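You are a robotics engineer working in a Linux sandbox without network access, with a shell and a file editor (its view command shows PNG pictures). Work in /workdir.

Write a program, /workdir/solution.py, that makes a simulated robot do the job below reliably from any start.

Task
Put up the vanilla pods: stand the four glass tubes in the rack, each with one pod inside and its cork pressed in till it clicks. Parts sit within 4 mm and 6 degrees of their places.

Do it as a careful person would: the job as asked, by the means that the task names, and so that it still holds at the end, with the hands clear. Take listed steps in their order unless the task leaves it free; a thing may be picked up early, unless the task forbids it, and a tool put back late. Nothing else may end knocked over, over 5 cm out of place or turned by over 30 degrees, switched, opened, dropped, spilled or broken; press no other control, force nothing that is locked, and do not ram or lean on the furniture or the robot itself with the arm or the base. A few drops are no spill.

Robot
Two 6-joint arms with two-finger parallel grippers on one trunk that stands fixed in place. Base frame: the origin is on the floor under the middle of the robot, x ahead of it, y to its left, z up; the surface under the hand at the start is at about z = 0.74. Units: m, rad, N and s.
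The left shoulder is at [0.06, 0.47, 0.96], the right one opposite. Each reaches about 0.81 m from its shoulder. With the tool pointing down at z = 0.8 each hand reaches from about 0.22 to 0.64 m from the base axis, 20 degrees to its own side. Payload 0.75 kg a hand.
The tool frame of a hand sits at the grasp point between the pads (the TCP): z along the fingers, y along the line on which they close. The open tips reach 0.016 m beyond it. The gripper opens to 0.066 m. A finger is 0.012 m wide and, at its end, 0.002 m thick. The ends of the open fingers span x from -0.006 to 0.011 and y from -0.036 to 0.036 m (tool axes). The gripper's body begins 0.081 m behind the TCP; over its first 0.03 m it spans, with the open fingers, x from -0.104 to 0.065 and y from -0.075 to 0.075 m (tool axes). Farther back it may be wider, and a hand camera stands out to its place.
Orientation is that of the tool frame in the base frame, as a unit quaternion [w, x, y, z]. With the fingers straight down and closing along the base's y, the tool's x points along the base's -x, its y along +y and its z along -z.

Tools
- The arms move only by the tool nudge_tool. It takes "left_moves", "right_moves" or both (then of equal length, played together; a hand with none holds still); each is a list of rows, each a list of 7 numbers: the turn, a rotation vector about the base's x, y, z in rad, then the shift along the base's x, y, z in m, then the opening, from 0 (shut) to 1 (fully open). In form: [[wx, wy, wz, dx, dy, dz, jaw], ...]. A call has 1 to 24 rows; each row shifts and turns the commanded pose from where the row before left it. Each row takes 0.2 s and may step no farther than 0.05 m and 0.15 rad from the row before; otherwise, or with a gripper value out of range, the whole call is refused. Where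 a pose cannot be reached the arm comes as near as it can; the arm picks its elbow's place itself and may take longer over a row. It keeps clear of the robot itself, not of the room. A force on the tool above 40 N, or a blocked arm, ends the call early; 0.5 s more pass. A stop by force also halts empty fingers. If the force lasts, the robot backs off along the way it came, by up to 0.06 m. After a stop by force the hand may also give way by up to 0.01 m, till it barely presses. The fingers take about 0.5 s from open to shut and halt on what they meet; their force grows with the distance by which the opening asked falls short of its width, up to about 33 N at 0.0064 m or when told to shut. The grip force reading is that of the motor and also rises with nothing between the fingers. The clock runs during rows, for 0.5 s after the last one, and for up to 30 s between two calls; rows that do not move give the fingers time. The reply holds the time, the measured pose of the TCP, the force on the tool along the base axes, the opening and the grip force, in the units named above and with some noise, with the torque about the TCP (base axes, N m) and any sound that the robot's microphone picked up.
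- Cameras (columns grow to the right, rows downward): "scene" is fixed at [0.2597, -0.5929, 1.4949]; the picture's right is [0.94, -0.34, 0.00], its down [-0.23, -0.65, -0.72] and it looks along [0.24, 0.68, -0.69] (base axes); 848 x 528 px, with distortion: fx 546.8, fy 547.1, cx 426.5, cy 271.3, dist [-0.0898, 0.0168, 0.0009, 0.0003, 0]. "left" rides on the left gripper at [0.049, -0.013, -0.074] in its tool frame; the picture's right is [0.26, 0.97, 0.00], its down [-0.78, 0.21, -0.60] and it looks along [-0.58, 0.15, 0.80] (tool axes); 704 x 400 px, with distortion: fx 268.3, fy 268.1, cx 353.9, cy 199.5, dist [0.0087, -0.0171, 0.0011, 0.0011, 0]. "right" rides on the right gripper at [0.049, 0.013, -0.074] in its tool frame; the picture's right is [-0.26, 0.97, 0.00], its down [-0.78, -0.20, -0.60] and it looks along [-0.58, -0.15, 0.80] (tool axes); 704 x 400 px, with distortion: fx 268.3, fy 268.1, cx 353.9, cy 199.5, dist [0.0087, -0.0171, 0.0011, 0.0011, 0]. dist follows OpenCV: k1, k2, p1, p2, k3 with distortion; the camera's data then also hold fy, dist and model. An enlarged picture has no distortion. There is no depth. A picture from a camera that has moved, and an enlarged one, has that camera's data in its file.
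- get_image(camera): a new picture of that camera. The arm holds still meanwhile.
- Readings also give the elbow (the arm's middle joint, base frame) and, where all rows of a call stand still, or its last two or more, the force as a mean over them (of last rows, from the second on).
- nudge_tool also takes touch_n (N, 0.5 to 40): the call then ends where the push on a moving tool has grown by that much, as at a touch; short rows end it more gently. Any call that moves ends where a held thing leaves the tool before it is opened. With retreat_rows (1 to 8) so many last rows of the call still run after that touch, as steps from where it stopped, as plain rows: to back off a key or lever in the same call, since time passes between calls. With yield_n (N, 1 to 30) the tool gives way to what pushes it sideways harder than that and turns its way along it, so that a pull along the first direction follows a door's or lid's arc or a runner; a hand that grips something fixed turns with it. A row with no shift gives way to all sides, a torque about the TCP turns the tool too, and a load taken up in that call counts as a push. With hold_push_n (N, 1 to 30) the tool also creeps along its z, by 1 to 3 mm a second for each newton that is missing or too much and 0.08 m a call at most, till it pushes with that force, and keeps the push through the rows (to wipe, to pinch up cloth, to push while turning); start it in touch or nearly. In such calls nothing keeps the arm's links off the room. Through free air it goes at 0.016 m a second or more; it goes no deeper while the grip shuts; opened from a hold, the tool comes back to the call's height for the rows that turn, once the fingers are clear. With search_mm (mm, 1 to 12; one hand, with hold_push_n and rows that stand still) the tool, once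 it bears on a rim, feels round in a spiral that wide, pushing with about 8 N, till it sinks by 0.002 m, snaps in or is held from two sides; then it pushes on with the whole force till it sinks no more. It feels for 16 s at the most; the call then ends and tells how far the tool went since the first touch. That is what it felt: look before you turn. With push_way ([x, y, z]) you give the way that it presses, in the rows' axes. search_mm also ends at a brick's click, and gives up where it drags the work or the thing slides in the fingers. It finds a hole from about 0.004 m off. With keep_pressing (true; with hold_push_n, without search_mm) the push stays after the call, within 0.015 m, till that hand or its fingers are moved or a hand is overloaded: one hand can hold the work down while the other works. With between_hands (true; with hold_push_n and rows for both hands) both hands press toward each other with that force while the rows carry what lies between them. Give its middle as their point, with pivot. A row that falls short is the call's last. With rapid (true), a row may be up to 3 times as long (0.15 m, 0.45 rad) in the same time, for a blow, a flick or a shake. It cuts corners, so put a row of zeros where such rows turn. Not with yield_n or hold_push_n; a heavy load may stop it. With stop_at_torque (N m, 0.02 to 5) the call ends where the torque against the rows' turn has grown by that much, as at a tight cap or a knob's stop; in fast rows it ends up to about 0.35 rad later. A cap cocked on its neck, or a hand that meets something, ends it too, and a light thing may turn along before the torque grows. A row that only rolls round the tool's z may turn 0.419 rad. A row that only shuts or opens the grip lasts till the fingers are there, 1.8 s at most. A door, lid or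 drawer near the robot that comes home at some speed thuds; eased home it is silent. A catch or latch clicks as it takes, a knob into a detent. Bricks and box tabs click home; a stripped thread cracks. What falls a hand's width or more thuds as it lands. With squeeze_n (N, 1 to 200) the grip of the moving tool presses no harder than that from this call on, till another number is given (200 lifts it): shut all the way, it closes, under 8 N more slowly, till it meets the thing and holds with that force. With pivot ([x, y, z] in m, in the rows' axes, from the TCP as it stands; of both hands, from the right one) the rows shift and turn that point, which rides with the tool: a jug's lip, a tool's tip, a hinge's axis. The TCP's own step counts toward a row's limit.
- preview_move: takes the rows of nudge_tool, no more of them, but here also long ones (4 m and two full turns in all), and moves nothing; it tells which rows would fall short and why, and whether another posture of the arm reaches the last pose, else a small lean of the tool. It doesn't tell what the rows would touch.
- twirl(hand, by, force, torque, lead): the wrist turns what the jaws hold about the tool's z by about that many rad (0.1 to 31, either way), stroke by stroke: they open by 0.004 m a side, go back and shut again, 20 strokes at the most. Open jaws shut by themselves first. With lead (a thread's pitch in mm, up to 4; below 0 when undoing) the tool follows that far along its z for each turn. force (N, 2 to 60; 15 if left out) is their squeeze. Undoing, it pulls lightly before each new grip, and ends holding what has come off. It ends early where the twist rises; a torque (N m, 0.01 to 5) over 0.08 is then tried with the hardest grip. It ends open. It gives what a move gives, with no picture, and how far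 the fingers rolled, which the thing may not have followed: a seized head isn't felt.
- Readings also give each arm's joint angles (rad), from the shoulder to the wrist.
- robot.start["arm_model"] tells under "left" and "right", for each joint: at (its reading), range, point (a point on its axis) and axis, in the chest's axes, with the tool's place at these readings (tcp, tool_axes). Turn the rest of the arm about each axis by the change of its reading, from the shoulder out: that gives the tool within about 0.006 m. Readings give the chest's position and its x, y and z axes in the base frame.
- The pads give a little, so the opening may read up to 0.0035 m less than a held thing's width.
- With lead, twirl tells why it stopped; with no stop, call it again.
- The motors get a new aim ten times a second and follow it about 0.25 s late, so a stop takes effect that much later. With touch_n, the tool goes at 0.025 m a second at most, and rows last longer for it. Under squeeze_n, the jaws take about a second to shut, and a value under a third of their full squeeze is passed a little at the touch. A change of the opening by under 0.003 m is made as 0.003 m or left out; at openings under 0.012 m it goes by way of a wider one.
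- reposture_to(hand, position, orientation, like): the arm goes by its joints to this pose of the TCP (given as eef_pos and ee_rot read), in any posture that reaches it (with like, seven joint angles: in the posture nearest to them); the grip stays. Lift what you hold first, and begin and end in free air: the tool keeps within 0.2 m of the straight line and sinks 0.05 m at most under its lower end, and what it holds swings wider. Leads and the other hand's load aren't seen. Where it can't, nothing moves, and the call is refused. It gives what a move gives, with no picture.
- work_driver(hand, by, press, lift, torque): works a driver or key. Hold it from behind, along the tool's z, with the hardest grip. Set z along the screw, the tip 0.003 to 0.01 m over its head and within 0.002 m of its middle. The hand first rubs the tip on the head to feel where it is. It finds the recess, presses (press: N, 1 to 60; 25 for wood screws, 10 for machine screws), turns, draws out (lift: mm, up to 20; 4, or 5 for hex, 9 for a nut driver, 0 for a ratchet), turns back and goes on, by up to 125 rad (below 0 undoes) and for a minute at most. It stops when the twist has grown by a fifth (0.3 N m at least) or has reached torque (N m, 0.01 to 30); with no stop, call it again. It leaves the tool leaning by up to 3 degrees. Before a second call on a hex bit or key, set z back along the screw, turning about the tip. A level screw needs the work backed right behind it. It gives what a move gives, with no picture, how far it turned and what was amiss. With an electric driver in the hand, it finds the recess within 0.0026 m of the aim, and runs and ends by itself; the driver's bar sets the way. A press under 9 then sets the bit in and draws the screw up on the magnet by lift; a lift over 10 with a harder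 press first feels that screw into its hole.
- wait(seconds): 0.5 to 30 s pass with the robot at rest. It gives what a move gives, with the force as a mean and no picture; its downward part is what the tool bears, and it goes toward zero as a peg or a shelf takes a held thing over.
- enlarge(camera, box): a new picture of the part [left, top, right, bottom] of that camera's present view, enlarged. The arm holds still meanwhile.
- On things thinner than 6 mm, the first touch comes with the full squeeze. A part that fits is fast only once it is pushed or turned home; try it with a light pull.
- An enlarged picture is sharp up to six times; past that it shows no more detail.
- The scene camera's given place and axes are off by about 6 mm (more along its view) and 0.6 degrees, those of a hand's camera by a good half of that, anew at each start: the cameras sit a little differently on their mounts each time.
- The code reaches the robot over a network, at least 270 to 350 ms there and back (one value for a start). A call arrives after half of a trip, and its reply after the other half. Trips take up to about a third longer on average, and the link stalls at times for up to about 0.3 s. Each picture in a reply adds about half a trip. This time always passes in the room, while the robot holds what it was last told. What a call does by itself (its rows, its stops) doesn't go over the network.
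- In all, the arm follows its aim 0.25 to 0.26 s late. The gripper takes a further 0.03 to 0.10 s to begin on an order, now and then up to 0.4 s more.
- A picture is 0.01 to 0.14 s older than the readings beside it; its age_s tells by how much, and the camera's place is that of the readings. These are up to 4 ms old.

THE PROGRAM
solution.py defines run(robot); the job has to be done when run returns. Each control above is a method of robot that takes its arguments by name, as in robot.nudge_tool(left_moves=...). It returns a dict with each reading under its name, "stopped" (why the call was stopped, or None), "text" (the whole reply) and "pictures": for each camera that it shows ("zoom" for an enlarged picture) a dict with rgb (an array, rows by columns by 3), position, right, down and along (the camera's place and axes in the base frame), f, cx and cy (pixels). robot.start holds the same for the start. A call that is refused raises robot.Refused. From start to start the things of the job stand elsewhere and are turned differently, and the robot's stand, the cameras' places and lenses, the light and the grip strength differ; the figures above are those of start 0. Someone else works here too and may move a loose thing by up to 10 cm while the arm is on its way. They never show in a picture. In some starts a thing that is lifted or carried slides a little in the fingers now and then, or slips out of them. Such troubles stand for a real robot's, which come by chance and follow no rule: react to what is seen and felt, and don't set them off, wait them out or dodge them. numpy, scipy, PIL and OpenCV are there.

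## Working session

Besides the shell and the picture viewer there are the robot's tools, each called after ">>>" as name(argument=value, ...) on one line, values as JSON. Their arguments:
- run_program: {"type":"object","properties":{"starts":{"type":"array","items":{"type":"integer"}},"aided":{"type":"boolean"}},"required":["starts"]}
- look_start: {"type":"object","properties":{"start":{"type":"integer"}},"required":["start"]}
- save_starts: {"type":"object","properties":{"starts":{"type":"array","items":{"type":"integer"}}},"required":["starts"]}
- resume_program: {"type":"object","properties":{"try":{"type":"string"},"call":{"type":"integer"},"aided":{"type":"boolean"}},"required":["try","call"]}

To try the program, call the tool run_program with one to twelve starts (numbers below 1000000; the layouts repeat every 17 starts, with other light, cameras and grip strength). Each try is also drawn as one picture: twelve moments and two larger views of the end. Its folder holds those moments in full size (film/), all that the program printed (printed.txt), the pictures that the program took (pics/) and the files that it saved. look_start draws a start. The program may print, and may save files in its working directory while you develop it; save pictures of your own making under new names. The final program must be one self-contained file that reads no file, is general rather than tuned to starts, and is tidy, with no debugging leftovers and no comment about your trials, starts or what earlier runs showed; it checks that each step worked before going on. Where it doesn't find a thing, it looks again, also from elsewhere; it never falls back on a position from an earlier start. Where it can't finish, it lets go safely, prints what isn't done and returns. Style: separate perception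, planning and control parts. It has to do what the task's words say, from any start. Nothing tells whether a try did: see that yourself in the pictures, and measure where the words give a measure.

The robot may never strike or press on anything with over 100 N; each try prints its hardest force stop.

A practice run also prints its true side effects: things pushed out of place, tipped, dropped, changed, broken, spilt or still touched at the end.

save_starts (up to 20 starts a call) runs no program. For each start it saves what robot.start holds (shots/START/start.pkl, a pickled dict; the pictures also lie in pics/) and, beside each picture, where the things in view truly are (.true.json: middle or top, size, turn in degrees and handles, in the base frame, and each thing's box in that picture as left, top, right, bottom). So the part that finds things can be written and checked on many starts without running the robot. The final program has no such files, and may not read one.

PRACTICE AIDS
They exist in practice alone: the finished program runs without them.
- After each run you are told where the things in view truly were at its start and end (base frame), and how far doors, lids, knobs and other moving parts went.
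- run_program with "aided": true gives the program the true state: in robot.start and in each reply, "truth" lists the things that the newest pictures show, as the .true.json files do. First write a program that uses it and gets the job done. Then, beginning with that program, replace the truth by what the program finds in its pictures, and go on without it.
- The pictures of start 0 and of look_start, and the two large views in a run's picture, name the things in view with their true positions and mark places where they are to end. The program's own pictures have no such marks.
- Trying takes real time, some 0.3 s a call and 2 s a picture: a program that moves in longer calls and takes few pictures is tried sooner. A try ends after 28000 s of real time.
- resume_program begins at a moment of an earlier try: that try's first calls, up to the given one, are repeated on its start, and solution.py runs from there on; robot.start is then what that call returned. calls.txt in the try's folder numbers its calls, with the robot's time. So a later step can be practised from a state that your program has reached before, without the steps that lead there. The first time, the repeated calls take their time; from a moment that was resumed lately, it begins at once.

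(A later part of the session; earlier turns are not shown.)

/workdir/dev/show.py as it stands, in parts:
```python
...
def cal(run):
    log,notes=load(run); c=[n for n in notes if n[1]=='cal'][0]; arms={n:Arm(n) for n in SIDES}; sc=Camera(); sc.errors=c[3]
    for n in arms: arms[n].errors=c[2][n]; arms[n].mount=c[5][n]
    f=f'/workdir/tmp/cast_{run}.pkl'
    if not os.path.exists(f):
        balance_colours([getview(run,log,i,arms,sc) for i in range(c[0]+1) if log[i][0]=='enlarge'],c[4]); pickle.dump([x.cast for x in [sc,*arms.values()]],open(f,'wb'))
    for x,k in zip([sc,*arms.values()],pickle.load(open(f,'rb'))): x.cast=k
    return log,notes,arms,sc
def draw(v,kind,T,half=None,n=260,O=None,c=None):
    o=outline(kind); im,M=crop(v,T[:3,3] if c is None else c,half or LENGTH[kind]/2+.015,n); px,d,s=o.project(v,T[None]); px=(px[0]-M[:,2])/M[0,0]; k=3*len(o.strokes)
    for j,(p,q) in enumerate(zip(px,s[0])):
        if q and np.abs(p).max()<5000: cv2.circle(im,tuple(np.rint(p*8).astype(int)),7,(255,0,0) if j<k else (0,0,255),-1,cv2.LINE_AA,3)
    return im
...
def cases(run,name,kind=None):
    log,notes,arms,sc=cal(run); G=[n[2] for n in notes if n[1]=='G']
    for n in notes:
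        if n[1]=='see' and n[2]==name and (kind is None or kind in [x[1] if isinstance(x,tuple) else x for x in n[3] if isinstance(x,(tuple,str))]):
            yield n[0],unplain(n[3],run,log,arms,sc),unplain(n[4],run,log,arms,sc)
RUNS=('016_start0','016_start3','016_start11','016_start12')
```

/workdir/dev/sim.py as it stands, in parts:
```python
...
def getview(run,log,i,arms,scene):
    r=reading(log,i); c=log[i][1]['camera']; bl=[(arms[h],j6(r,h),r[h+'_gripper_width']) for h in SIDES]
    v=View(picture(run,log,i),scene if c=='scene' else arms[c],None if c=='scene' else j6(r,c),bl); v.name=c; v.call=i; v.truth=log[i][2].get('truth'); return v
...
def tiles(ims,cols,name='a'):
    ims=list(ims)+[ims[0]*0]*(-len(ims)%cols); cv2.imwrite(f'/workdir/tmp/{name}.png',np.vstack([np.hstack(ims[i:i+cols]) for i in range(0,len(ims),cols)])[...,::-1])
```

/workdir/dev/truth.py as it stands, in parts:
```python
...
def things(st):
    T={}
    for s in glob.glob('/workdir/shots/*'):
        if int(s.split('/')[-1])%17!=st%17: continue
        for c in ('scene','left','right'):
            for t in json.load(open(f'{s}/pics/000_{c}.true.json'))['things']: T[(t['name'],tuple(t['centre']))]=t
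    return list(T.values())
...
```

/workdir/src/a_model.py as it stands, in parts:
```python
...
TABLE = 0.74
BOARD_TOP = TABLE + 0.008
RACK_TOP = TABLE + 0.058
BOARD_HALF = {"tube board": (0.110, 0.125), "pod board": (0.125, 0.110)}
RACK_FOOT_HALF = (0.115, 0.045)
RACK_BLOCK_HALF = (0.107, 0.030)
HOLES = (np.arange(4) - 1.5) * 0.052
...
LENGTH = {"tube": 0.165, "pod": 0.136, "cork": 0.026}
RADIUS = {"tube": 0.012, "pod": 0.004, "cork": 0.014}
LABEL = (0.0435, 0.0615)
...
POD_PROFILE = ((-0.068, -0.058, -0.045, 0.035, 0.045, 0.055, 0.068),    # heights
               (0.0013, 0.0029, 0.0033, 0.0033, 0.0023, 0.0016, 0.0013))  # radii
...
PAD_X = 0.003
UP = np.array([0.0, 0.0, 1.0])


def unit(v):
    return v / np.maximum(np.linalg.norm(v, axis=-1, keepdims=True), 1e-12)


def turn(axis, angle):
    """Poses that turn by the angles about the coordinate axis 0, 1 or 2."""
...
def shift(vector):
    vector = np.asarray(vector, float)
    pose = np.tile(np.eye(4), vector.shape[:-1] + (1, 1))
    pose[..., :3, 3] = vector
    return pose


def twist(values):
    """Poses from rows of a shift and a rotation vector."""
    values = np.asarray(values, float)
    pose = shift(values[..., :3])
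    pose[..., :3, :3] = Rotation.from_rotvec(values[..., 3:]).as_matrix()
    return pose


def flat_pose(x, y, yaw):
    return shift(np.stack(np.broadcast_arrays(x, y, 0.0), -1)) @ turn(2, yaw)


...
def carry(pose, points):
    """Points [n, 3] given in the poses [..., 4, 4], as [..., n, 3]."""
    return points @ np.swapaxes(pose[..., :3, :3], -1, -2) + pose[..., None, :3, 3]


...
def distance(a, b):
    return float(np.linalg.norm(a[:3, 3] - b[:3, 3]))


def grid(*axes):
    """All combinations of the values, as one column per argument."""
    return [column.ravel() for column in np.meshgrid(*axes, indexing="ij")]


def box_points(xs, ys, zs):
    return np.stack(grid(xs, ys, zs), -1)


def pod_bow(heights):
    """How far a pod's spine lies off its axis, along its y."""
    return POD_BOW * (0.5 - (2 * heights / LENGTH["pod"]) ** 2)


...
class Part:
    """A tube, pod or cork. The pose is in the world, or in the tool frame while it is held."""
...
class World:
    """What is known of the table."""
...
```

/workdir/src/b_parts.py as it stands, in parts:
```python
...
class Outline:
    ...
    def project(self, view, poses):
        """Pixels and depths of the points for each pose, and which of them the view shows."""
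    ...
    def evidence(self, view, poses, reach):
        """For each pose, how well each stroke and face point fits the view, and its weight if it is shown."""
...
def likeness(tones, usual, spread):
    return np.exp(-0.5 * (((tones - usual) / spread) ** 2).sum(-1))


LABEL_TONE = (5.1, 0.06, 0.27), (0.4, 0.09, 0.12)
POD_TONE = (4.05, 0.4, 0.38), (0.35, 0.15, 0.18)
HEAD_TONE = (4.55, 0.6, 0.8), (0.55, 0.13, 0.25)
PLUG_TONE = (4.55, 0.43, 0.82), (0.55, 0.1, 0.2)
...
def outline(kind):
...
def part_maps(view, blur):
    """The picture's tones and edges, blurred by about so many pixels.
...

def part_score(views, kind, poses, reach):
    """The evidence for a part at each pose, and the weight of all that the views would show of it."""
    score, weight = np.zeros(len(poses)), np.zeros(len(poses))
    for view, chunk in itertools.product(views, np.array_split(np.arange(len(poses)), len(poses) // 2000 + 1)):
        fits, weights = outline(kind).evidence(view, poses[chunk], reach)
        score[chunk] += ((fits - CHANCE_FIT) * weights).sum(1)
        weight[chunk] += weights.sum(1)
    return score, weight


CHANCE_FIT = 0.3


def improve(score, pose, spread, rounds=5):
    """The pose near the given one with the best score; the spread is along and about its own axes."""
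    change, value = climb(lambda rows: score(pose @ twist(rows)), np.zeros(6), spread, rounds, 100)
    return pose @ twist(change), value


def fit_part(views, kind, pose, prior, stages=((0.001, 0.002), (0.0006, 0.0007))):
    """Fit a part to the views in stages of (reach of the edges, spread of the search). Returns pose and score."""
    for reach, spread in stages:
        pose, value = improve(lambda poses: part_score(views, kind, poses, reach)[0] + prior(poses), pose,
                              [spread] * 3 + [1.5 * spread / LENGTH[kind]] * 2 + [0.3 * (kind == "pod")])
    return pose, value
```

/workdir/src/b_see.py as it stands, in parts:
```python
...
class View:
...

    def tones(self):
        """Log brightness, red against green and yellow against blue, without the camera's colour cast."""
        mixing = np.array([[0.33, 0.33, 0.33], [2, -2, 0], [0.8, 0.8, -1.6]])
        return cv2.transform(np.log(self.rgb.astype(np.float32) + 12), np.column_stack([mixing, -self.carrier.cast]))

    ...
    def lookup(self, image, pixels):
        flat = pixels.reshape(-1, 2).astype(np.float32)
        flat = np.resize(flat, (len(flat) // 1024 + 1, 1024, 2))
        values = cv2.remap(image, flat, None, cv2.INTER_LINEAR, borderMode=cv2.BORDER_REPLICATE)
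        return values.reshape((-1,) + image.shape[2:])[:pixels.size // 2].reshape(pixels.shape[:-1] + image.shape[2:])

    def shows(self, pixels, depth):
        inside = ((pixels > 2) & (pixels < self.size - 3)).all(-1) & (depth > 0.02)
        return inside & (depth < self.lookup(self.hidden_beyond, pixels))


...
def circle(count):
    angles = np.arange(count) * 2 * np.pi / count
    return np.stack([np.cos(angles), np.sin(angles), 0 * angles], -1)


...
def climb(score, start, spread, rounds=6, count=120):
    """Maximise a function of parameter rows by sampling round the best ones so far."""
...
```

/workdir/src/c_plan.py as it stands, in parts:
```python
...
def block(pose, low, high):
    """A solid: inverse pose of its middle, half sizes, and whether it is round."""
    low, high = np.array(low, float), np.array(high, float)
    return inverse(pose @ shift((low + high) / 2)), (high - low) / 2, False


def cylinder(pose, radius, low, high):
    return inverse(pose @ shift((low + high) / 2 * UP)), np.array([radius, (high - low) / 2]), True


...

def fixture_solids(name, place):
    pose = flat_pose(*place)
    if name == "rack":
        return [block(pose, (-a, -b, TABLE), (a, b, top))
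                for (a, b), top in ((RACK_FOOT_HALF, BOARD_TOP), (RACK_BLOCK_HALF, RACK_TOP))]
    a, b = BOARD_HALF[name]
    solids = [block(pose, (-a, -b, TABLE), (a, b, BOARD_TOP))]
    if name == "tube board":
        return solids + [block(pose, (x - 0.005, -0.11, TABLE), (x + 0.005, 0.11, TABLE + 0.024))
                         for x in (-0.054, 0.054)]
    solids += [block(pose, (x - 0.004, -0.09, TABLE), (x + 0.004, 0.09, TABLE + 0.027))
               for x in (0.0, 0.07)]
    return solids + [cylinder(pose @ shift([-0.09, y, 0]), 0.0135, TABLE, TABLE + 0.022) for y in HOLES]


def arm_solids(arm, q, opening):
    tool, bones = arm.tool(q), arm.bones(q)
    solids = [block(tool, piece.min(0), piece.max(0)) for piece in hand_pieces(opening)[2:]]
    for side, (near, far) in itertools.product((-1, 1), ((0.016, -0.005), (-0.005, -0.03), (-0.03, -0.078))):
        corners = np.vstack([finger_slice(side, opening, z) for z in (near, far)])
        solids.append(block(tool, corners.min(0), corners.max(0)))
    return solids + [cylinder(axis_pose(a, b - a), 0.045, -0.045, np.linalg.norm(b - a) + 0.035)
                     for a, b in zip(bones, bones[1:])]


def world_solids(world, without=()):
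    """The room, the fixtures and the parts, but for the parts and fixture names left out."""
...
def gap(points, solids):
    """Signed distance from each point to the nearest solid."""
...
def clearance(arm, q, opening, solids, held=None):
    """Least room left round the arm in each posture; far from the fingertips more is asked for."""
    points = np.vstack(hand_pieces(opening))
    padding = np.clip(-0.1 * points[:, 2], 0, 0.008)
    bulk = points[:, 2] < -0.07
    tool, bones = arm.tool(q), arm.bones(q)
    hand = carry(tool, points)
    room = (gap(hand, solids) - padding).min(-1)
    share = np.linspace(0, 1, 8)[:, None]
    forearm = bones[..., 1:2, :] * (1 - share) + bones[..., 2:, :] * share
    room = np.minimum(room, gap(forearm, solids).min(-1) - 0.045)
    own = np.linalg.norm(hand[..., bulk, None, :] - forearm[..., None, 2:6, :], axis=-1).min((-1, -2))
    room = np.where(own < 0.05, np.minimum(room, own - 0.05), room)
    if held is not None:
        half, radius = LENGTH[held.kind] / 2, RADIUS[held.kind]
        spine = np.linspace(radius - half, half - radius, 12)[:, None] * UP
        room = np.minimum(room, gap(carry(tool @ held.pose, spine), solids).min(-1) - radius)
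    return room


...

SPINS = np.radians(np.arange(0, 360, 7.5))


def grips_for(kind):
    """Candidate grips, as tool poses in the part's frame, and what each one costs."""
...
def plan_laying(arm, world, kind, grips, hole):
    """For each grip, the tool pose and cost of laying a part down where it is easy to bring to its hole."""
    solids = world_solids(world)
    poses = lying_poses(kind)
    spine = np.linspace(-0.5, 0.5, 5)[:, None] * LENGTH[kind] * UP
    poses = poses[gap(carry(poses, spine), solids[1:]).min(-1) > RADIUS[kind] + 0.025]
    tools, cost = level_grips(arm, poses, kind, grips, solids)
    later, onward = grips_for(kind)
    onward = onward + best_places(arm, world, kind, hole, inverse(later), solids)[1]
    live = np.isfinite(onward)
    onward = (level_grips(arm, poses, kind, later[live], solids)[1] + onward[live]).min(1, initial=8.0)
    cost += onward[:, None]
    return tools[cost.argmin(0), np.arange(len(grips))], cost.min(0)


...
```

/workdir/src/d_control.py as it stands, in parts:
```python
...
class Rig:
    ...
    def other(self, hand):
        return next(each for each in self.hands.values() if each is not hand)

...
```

View /workdir/tmp/a.png

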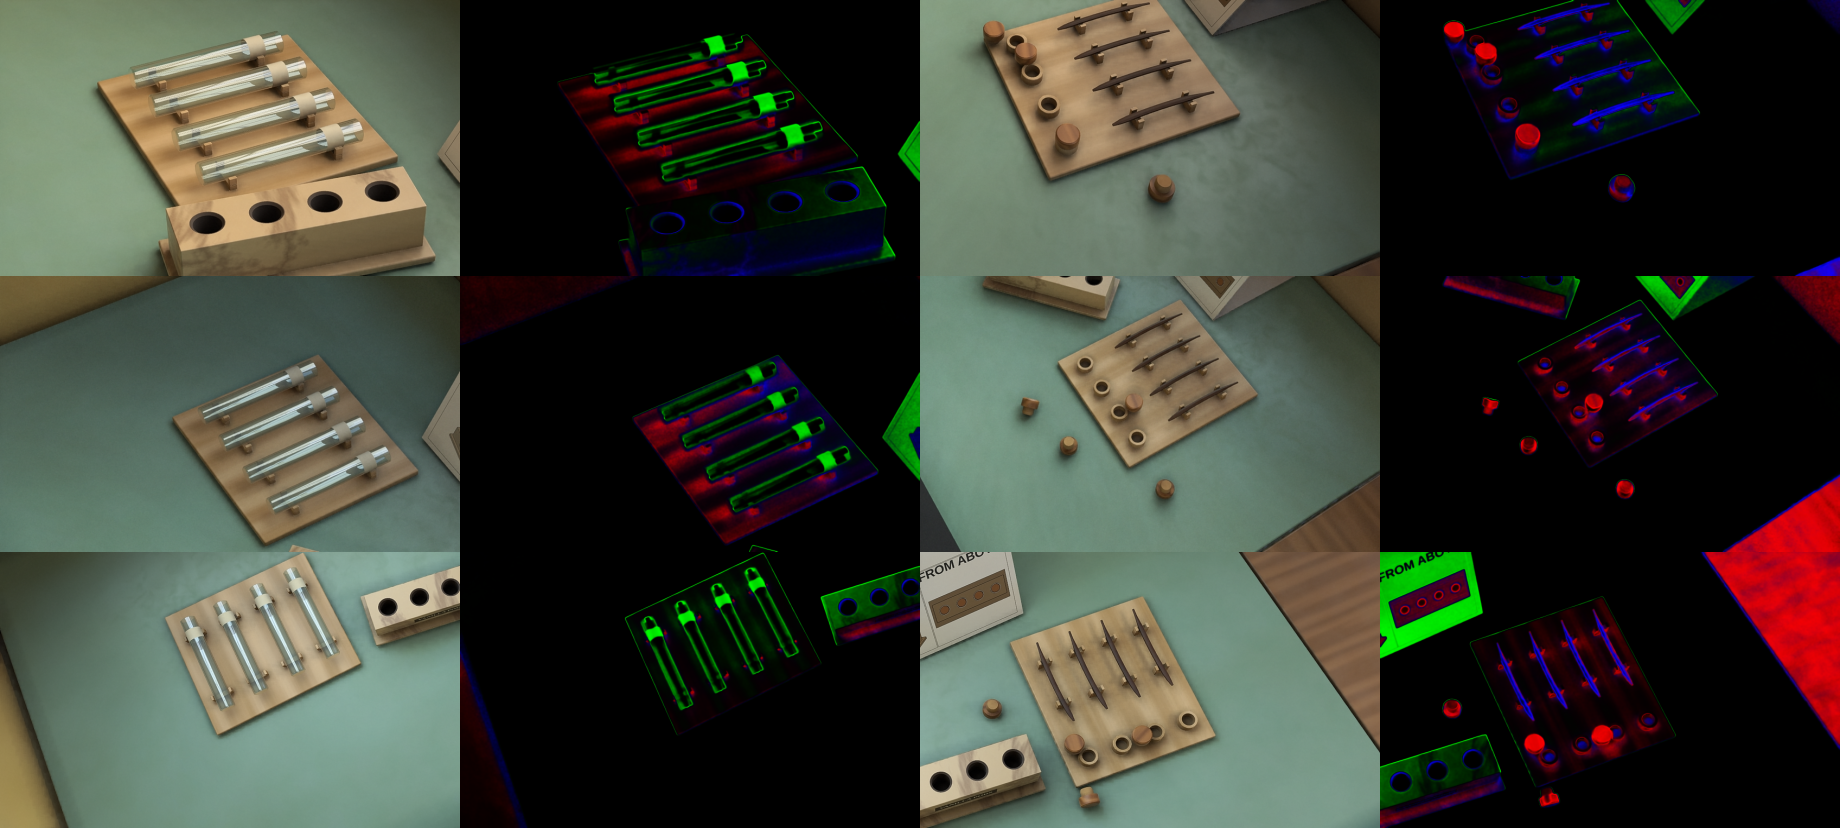

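```bash
cd /workdir/dev; python - <<'E'
s=open('../src/b_parts.py').read()
s=s[:s.index('def part_score(')]
s+='''def part_score(views, kind, poses, reach):
    """The evidence for a part at each pose, and the weight of all that the views would show of it."""
    score, weight = np.zeros(len(poses)), np.zeros(len(poses))
    for view, chunk in itertools.product(views, np.array_split(np.arange(len(poses)), len(poses) // 2000 + 1)):
        fits, weights = outline(kind).evidence(view, poses[chunk], reach)
        score[chunk] += ((fits - CHANCE_FIT) * weights).sum(1)
        weight[chunk] += weights.sum(1)
    return score, weight


def rated(views, kind, pose):
    """The part with a score from 0 to 1 for how well it fits; what is barely shown scores low."""
    score, weight = part_score(views, kind, pose[None], 0.0007)
    return Part(kind, pose, float((score + CHANCE_FIT * weight)[0] / max(weight[0] + 2, 15)))


def scoring(views, kind, reach, prior=lambda poses: 0):
    return lambda poses: part_score(views, kind, poses, reach)[0] + prior(poses)


def improve(score, pose, spread):
    """The pose near the given one with the best score; the spread is along and about its own axes."""
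    return pose @ twist(climb(lambda rows: score(pose @ twist(rows)), np.zeros(6), spread, 5, 100)[0])


def leading_poses(score, poses, kind, count):
    """The best poses that differ clearly from each other."""
    values, ends = score(poses), carry(poses, spine(kind, 2))
    chosen = []
    for _ in range(count):
        chosen.append(values.argmax())
        values[np.linalg.norm(ends - ends[chosen[-1]], axis=-1).max(-1) < 0.009] = -np.inf
    return poses[chosen]


def fit_part(views, kind, starts, prior):
    """The pose that fits best, from any of the starts."""
    fits = []
    for pose in starts:
        for reach, spread in ((0.001, 0.002), (0.0006, 0.0007)):
            score = scoring(views, kind, reach, prior)
            if kind == "pod":
                pose = leading_poses(score, pose @ turn(2, SPINS[::4]), kind, 1)[0]
            pose = improve(score, pose, [spread] * 3 + [1.5 * spread / LENGTH[kind]] * 2 + [0.3 * (kind == "pod")])
        fits.append(pose)
    return leading_poses(score, np.array(fits), kind, 1)[0]


def doubt(misses, spread):
    """Cost of misses that are mostly within the spread, but now and then far beyond it."""
    return 1.5 * np.log1p((misses / spread) ** 2).reshape(len(misses), -1).sum(1)


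def resting(kind, fixtures):
    """Prior of a loose part: it lies on the table or on a fixture; a cork often stands on an end."""
    supports = world_solids(World())[:1] + [solid for name, place in fixtures.items()
                                            for solid in fixture_solids(name, place, bare=True)]
    if kind != "cork":
        radius = RADIUS[kind] if kind == "tube" else max(POD_PROFILE[1])
        return lambda poses: -doubt(gap(carry(poses, spine(kind, 20)), supports).reshape(-1, 2, 10).min(2) - radius, 0.0015)
    rims = np.vstack([radius * circle(12) + height * UP
                      for height, radius in ((0.013, 0.0126), (0.011, 0.014), (0.0, 0.014), (-0.013, 0.0076))])
    return lambda poses: (-doubt(gap(carry(poses, rims), supports).min(1) - 0.0005, 0.002)
                          + 1.5 * np.exp((poses[:, 2, 2] ** 2 - 1) / 0.01))


def colour_spots(views, kind, area):
    """Points of the area (corners) where a kind's colour stands out, each with the view that shows it best."""
    xs, ys = (np.arange(area[:, k].min(), area[:, k].max(), 0.002) for k in (0, 1))
    points = box_points(xs, ys, [TABLE + 0.026]).reshape(len(xs), len(ys), 3)
    tones, blur = {"tube": ([LABEL_TONE], 2.5), "pod": ([POD_TONE], 1.5), "cork": ([HEAD_TONE, PLUG_TONE], 3.5)}[kind]
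    blobs = []
    for view in views:
        pixels, depth = view.project(points)
        seen = view.lookup(part_maps(view, 1)[0], pixels)
        like = np.max([likeness(seen, *tone) for tone in tones], 0) * view.shows(pixels, depth)
        blobs.append(cv2.GaussianBlur(like, (0, 0), blur) - cv2.GaussianBlur(like, (0, 0), 3 * blur))
    best = np.max(blobs, 0)
    peaks = np.argwhere((best > 0.04) & (best == cv2.dilate(best, np.ones((11, 11)))))
    peaks = peaks[np.argsort(-best[tuple(peaks.T)])][:40]
    return [(points[i, j], views[np.argmax([blob[i, j] for blob in blobs])]) for i, j in peaks]


def spot_poses(kind, spot):
    """Poses that a part whose colour shows at the spot may have."""
    if kind == "cork":
        turns = [(tilt, heading) for tilt in (0, 30, 64, 90, 120, 150, 180)
                 for heading in range(0, 360, 360 if tilt % 180 == 0 else 18)]
        tilt, heading = np.radians(turns).T
        offsets = box_points(*[np.arange(-0.009, 0.01, 0.003)] * 2, [-0.008])
        return (shift(spot + offsets)[:, None] @ turn(2, heading) @ turn(1, tilt)).reshape(-1, 4, 4)
    heights = np.mean(LABEL) + np.array([-0.003, 0.0, 0.003]) if kind == "tube" else np.arange(-0.05, 0.051, 0.01)
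    heading, height, aside = grid(np.radians(np.arange(0, 360, 4)), heights, (-0.004, 0.0, 0.004) if kind == "tube" else (0.0,))
    return shift(spot) @ turn(2, heading) @ turn(1, np.pi / 2) @ shift(np.column_stack([0 * aside, aside, -height]))


def look_alikes(kind, pose, eye):
    """Poses that look much the same from the eye: nearer or farther, pitched, and a pod end for end."""
    ray = unit(pose[:3, 3] - eye)
    depth, pitch = grid(np.arange(-0.06, 0.031, 0.002), np.radians(np.arange(-36, 37, 3)) if kind != "cork" else [0.0])
    poses = twist(np.outer(pitch, np.r_[0, 0, 0, unit(np.cross(ray, pose[:3, 2]))])) @ pose
    poses[:, :3, 3] = pose[:3, 3] + np.outer(depth, ray)
    return poses


def find_loose(views, kind, fixtures, area, guesses=()):
    """Loose parts of a kind in the area, the clearest first; `guesses` are poses where they may be."""
    prior, rough = resting(kind, fixtures), []
    for spot, view in colour_spots(views, kind, area):
        poses = leading_poses(scoring([view], kind, 0.0016), spot_poses(kind, spot), kind, 3 if kind == "cork" else 1)
        rough.append((part_score([view], kind, poses[:1], 0.0016)[0][0], poses, view))
    starts = [[pose] for pose in guesses]
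    for value, poses, view in sorted(rough, key=lambda entry: -entry[0])[:10]:
        spread = [0.0015, 0.0015, 0.005 if kind == "pod" else 0.002] + [0.004 / LENGTH[kind]] * 2 + [0.5]
        poses = [improve(scoring([view], kind, 0.001), pose, spread) for pose in poses]
        starts.append([leading_poses(scoring(views_of(views, pose), kind, 0.001, prior),
                                     look_alikes(kind, pose, view.pose[:3, 3]), kind, 1)[0] for pose in poses])
    parts = []
    for poses in starts:
        near = views_of(views, poses[0])
        turned = [pose @ turn(0, np.pi) for pose in poses if kind == "pod"]
        parts.append(rated(near, kind, fit_part(near, kind, poses + turned, prior)))
    found = []
    for part in sorted(parts, key=lambda part: -part.score):
        if part.score > CLEAR_FIT[kind] and not any(overlap(part, other) for other in found):
            found.append(part)
    return found


def views_of(views, pose):
    """The views that hold the place of a pose."""
    margins = [np.abs(view.project(pose[None, :3, 3])[0][0] / view.size - 0.5).max() for view in views]
    return [view for view, margin in zip(views, margins) if margin <= max(0.5, min(margins))]


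def overlap(a, b):
    """Whether two parts of a kind are in truth the same one."""
    apart = np.linalg.norm(carry(a.pose, spine(a.kind, 21))[:, None] - carry(b.pose, spine(b.kind, 21)), axis=-1)
    return (apart.min(1) < 0.005 + RADIUS[a.kind]).mean() > 0.25


CHANCE_FIT = 0.3
CLEAR_FIT = {"tube": 0.3, "pod": 0.3, "cork": 0.3}
'''
open('../src/b_parts.py','w').write(s)
s=open('../src/a_model.py').read()
s=s.replace('''def pod_bow(''','''def spine(kind, count):
    """Points along a part's axis, from end to end."""
    return np.linspace(-0.5, 0.5, count)[:, None] * LENGTH[kind] * UP


def pod_bow(''')
s=s.replace('''UP = np.array([0.0, 0.0, 1.0])
''','''UP = np.array([0.0, 0.0, 1.0])
SPINS = np.radians(np.arange(0, 360, 7.5))
''')
open('../src/a_model.py','w').write(s)
s=open('../src/c_plan.py').read()
s=s.replace('''SPINS = np.radians(np.arange(0, 360, 7.5))


''','')
a=s.index('def fixture_solids'); b=s.index('def arm_solids')
s=s[:a]+'''def fixture_solids(name, place, bare=False):
    """The solids of a fixture; `bare` leaves out the lips of its rests and its rings."""
    pose = flat_pose(*place)
    if name == "rack":
        return [block(pose, (-a, -b, TABLE), (a, b, top))
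                for (a, b), top in ((RACK_FOOT_HALF, BOARD_TOP), (RACK_BLOCK_HALF, RACK_TOP))]
    a, b = BOARD_HALF[name]
    solids = [block(pose, (-a, -b, TABLE), (a, b, BOARD_TOP))]
    if name == "tube board":
        return solids + [block(pose, (x - 0.005, -0.11, TABLE), (x + 0.005, 0.11, TABLE + (0.015 if bare else 0.024)))
                         for x in (-0.054, 0.054)]
    solids += [block(pose, (x - 0.004, -0.09, TABLE), (x + 0.004, 0.09, TABLE + (0.021 if bare else 0.027)))
               for x in (0.0, 0.07)]
    return solids + [cylinder(pose @ shift([-0.09, y, 0]), 0.0135, TABLE, TABLE + 0.022) for y in HOLES if not bare]


'''+s[b:]
s=s.replace('''        spine = np.linspace(radius - half, half - radius, 12)[:, None] * UP
        room = np.minimum(room, gap(carry(tool @ held.pose, spine), solids).min(-1) - radius)''','''        core = spine(held.kind, 12) * (1 - radius / half)
        room = np.minimum(room, gap(carry(tool @ held.pose, core), solids).min(-1) - radius)''')
s=s.replace('''    spine = np.linspace(-0.5, 0.5, 5)[:, None] * LENGTH[kind] * UP
    poses = poses[gap(carry(poses, spine), solids''','''    poses = poses[gap(carry(poses, spine(kind, 5)), solids''')
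open('../src/c_plan.py','w').write(s)
s=open('../src/b_see.py').read()
s=s.replace('''    def tones(self):''','''    def hide_behind(self, solid):
        """Note that a block hides what lies behind it."""
        pose, half, _ = solid
        camera = pose @ self.pose
        columns, rows = np.meshgrid(*[(np.arange(size) - middle) / self.focal for size, middle in zip(self.size, self.middle)])
        rays = np.dstack([columns, rows, np.ones_like(rows)]) @ camera[:3, :3].T + 1e-9
        a, b = (-half - camera[:3, 3]) / rays, (half - camera[:3, 3]) / rays
        enters, leaves = np.minimum(a, b).max(-1), np.maximum(a, b).min(-1)
        np.minimum(self.hidden_beyond, np.where((0 < enters) & (enters < leaves), enters + 0.006, 9.0), out=self.hidden_beyond)

    def tones(self):''')
open('../src/b_see.py','w').write(s)
E
cat > t32.py <<'E'
from show import *
AREA=np.array([[.2,-.5],[.76,.68]])
kind=sys.argv[1]; ims=[]
for run in RUNS:
  for k,(call,a,w) in enumerate(cases(run,'find_world')):
    if k not in (0,2): continue
    for v in a[0]: v.hide_behind(fixture_solids('rack',w.fixtures['rack'])[1])
    t=time.time(); F=find_loose(a[0],kind,w.fixtures,AREA); T=[p for p in w.loose if p.kind==kind]; print(run,call,len(T),'%.1fs'%(time.time()-t))
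    for p in F[:len(T)+2]:
        q=min(T,key=lambda q:distance(p.pose,q.pose)) if T else p; ok=distance(p.pose,q.pose)<.02 and q is not p
        print('   %.2f'%p.score,*(( ((p.pose-q.pose)[:3,3]*1e3).round(1),'ang %.0f tilt %.0f/%.0f'%tuple(np.degrees(np.arccos(np.clip([p.pose[:3,2]@q.pose[:3,2],p.pose[2,2],q.pose[2,2]],-1,1))))) if ok else ('FALSE',p.pose[:3,3].round(3))))
        ims.append(draw(views_of(a[0],p.pose)[0],kind,p.pose,n=180))
tiles(ims,10,kind)
E
(python t32.py tube > ../tmp/o1 & python t32.py cork; wait; cat ../tmp/o1)
```

```text
016_start0 65 4 8.3s
   0.89 [-0.6  2.  -1.3] ang 1 tilt 1/0
   0.82 [ 2.5  7.4 -9. ] ang 1 tilt 1/0
   0.76 [-5.2 -4.   0.3] ang 178 tilt 2/180
   0.72 [ 2.9  7.4 -9. ] ang 2 tilt 2/0
   0.58 FALSE [0.517 0.269 0.762]
   0.54 FALSE [ 0.484 -0.122  0.753]
016_start3 64 4 8.1s
   0.80 [-0.3  1.2 -1.2] ang 3 tilt 3/0
   0.79 [0.1 2.3 4.1] ang 17 tilt 17/0
   0.78 [-3.  -1.6  2.2] ang 164 tilt 16/180
   0.74 [-0.9  1.  -0.4] ang 1 tilt 1/0
   0.50 FALSE [ 0.473 -0.132  0.763]
   0.47 FALSE [0.753 0.007 0.758]
016_start3 131 4 9.9s
   0.79 [-0.5  1.2 -1.1] ang 2 tilt 2/0
   0.78 [0.2 2.4 3.5] ang 18 tilt 18/0
   0.78 [-5.3 -3.3  1.2] ang 173 tilt 7/180
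   0.73 [-0.9  1.  -0.3] ang 1 tilt 1/0
   0.64 FALSE [0.292 0.03  0.744]
   0.50 FALSE [ 0.483 -0.288  0.763]
016_start11 65 4 9.0s
   0.76 [ 1.7  0.8 -0.1] ang 2 tilt 2/0
   0.74 [0.4 0.2 0.4] ang 0 tilt 180/180
   0.72 [0.6 0.  0.6] ang 0 tilt 180/180
   0.59 [-0.8 -1.4  1. ] ang 127 tilt 68/64
   0.53 FALSE [ 0.493 -0.263  0.764]
   0.53 FALSE [ 0.495 -0.209  0.761]
016_start11 434 3 8.3s
   0.80 [-1.3 -1.4  2.1] ang 164 tilt 16/180
   0.74 [0.4 0.2 0.6] ang 1 tilt 179/180
   0.66 FALSE [0.522 0.129 0.755]
   0.59 [-0.8 -1.4  1.2] ang 127 tilt 68/64
   0.53 FALSE [ 0.495 -0.209  0.762]
016_start12 63 4 8.1s
   0.84 [ 1.9 -2.3  1.1] ang 16 tilt 16/0
   0.81 [-1.7  2.1  2.3] ang 163 tilt 17/180
   0.78 [ 1.  -1.3  1.7] ang 19 tilt 19/0
   0.59 [-1.   1.5  3.7] ang 153 tilt 117/90
   0.50 FALSE [ 0.473 -0.161  0.763]
   0.48 FALSE [ 0.477 -0.112  0.763]
016_start12 419 2 7.5s
   0.83 [0.3 1.  1.3] ang 6 tilt 174/180
   0.81 [-1.6  2.   1.8] ang 163 tilt 17/180
   0.71 FALSE [ 0.488 -0.028  0.812]
   0.64 FALSE [ 0.431 -0.008  0.813]
016_start0 65 4 2.2s
   0.70 [-0.1  0.5 -0.1] ang 0 tilt 90/90
   0.63 [-0.4  0.1  0. ] ang 0 tilt 90/90
   0.61 [-0.2  0.4 -0.1] ang 0 tilt 90/90
   0.52 FALSE [0.742 0.216 0.752]
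   0.44 FALSE [0.811 0.217 0.752]
   0.42 FALSE [0.55  0.434 0.767]
016_start3 64 4 2.5s
   0.70 [ 0.8 -2.7  0. ] ang 0 tilt 90/90
   0.68 [ 0.9 -2.1  0. ] ang 1 tilt 90/90
   0.67 [-0.2 -1.3 -0. ] ang 0 tilt 90/90
   0.65 [ 0.5 -2.  -0. ] ang 0 tilt 90/90
   0.44 FALSE [ 0.741 -0.119  0.752]
   0.43 FALSE [0.802 0.285 0.752]
016_start3 131 4 1.7s
   0.70 [ 0.8 -2.6 -0.1] ang 0 tilt 90/90
   0.69 [-0.1 -1.3 -0. ] ang 0 tilt 90/90
   0.68 [ 1.  -2.  -0.1] ang 1 tilt 90/90
   0.66 [ 0.5 -1.9 -0. ] ang 0 tilt 90/90
   0.46 FALSE [ 0.741 -0.12   0.752]
   0.44 FALSE [0.802 0.285 0.752]
016_start11 65 4 1.7s
   0.62 [ 0.5 -0.4 -0. ] ang 1 tilt 90/90
   0.61 [-0.2  0.   0. ] ang 1 tilt 90/90
   0.61 [ 0.2 -0.2 -0.1] ang 1 tilt 90/90
   0.53 [0.8 3.  0.1] ang 1 tilt 90/90
   0.39 FALSE [ 0.745 -0.004  0.752]
   0.37 FALSE [0.803 0.263 0.752]
016_start11 434 0 2.0s
   0.39 FALSE [ 0.745 -0.005  0.752]
   0.36 FALSE [0.744 0.172 0.752]
016_start12 63 4 2.0s
   0.76 [-0.2  0.4 -0. ] ang 1 tilt 90/90
   0.73 [-0.5  0.3 -0. ] ang 0 tilt 90/90
   0.72 [0.  0.5 0. ] ang 0 tilt 90/90
   0.72 [ 0.1  1.  -0.1] ang 0 tilt 90/90
   0.58 FALSE [0.567 0.118 0.757]
   0.53 FALSE [0.745 0.066 0.752]
016_start12 419 0 1.7s
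   0.53 FALSE [0.745 0.066 0.752]
   0.50 FALSE [ 0.415 -0.007  0.807]
```

View /workdir/tmp/cork.png

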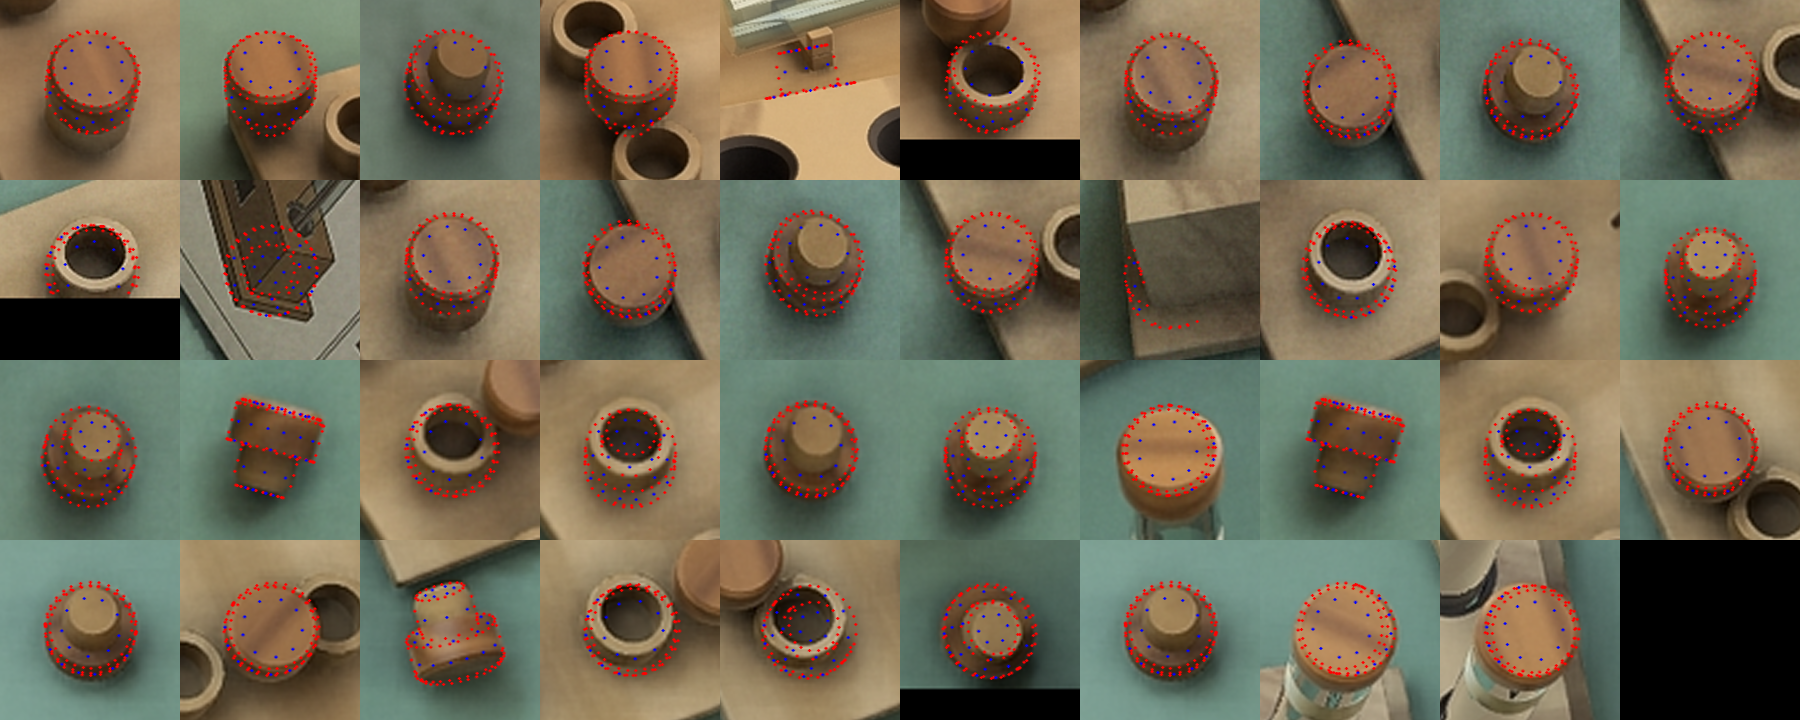

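View /workdir/tmp/tube.png

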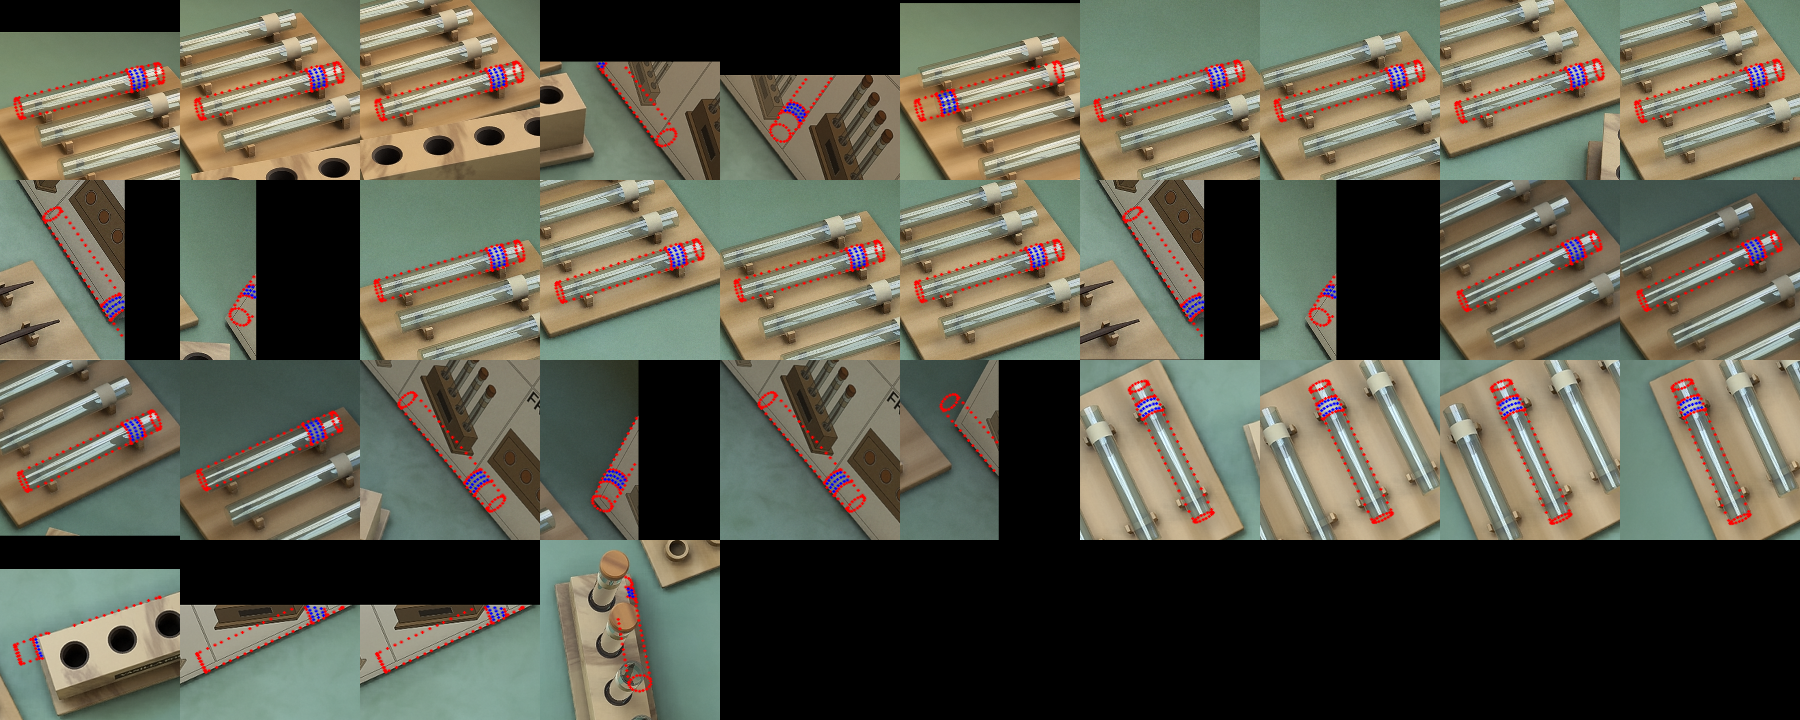

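```bash
cd /workdir/dev; python - <<'E'
import truth as TR
seen=set()
for st in range(17):
    print(st,[(t['name'],t['centre'],t['size'],t['yaw']) for t in TR.things(st) if t['name'] not in('glass tube','cork','whole vanilla pod','tube rack','tube board') and 'pod' not in t['name']][:1])
E
```

```text
0 []
1 []
2 []
3 []
4 []
5 []
6 []
7 []
8 []
9 []
10 []
11 []
12 []
13 []
14 []
15 []
16 []
```

```bash
cd /workdir/dev; cat > t33.py <<'E'
from show import *
ims=[]
xs=np.arange(.15,.95,.002); ys=np.arange(.75,-.6,-.002)
for run in RUNS:
    log,notes,arms,sc=cal(run); i=[k for k,l in enumerate(log) if l[0]=='enlarge'][0]; v=getview(run,log,i,arms,sc)
    P=box_points(xs,ys,[TABLE]).reshape(len(xs),len(ys),3)[::-1]; px,d=v.project(P); im=v.lookup(v.rgb,px).copy()
    for x in np.arange(.2,.91,.1): cv2.line(im,(0,int((xs[-1]-x)/.002)),(674,int((xs[-1]-x)/.002)),(255,0,0))
    for y in np.arange(-.5,.71,.1): cv2.line(im,(int((.75-y)/.002),0),(int((.75-y)/.002),400),(0,0,255) if abs(y)<.01 else (255,0,0))
    ims.append(im)
tiles(ims,2)
E
python t33.py
```

```text
(no output)
```

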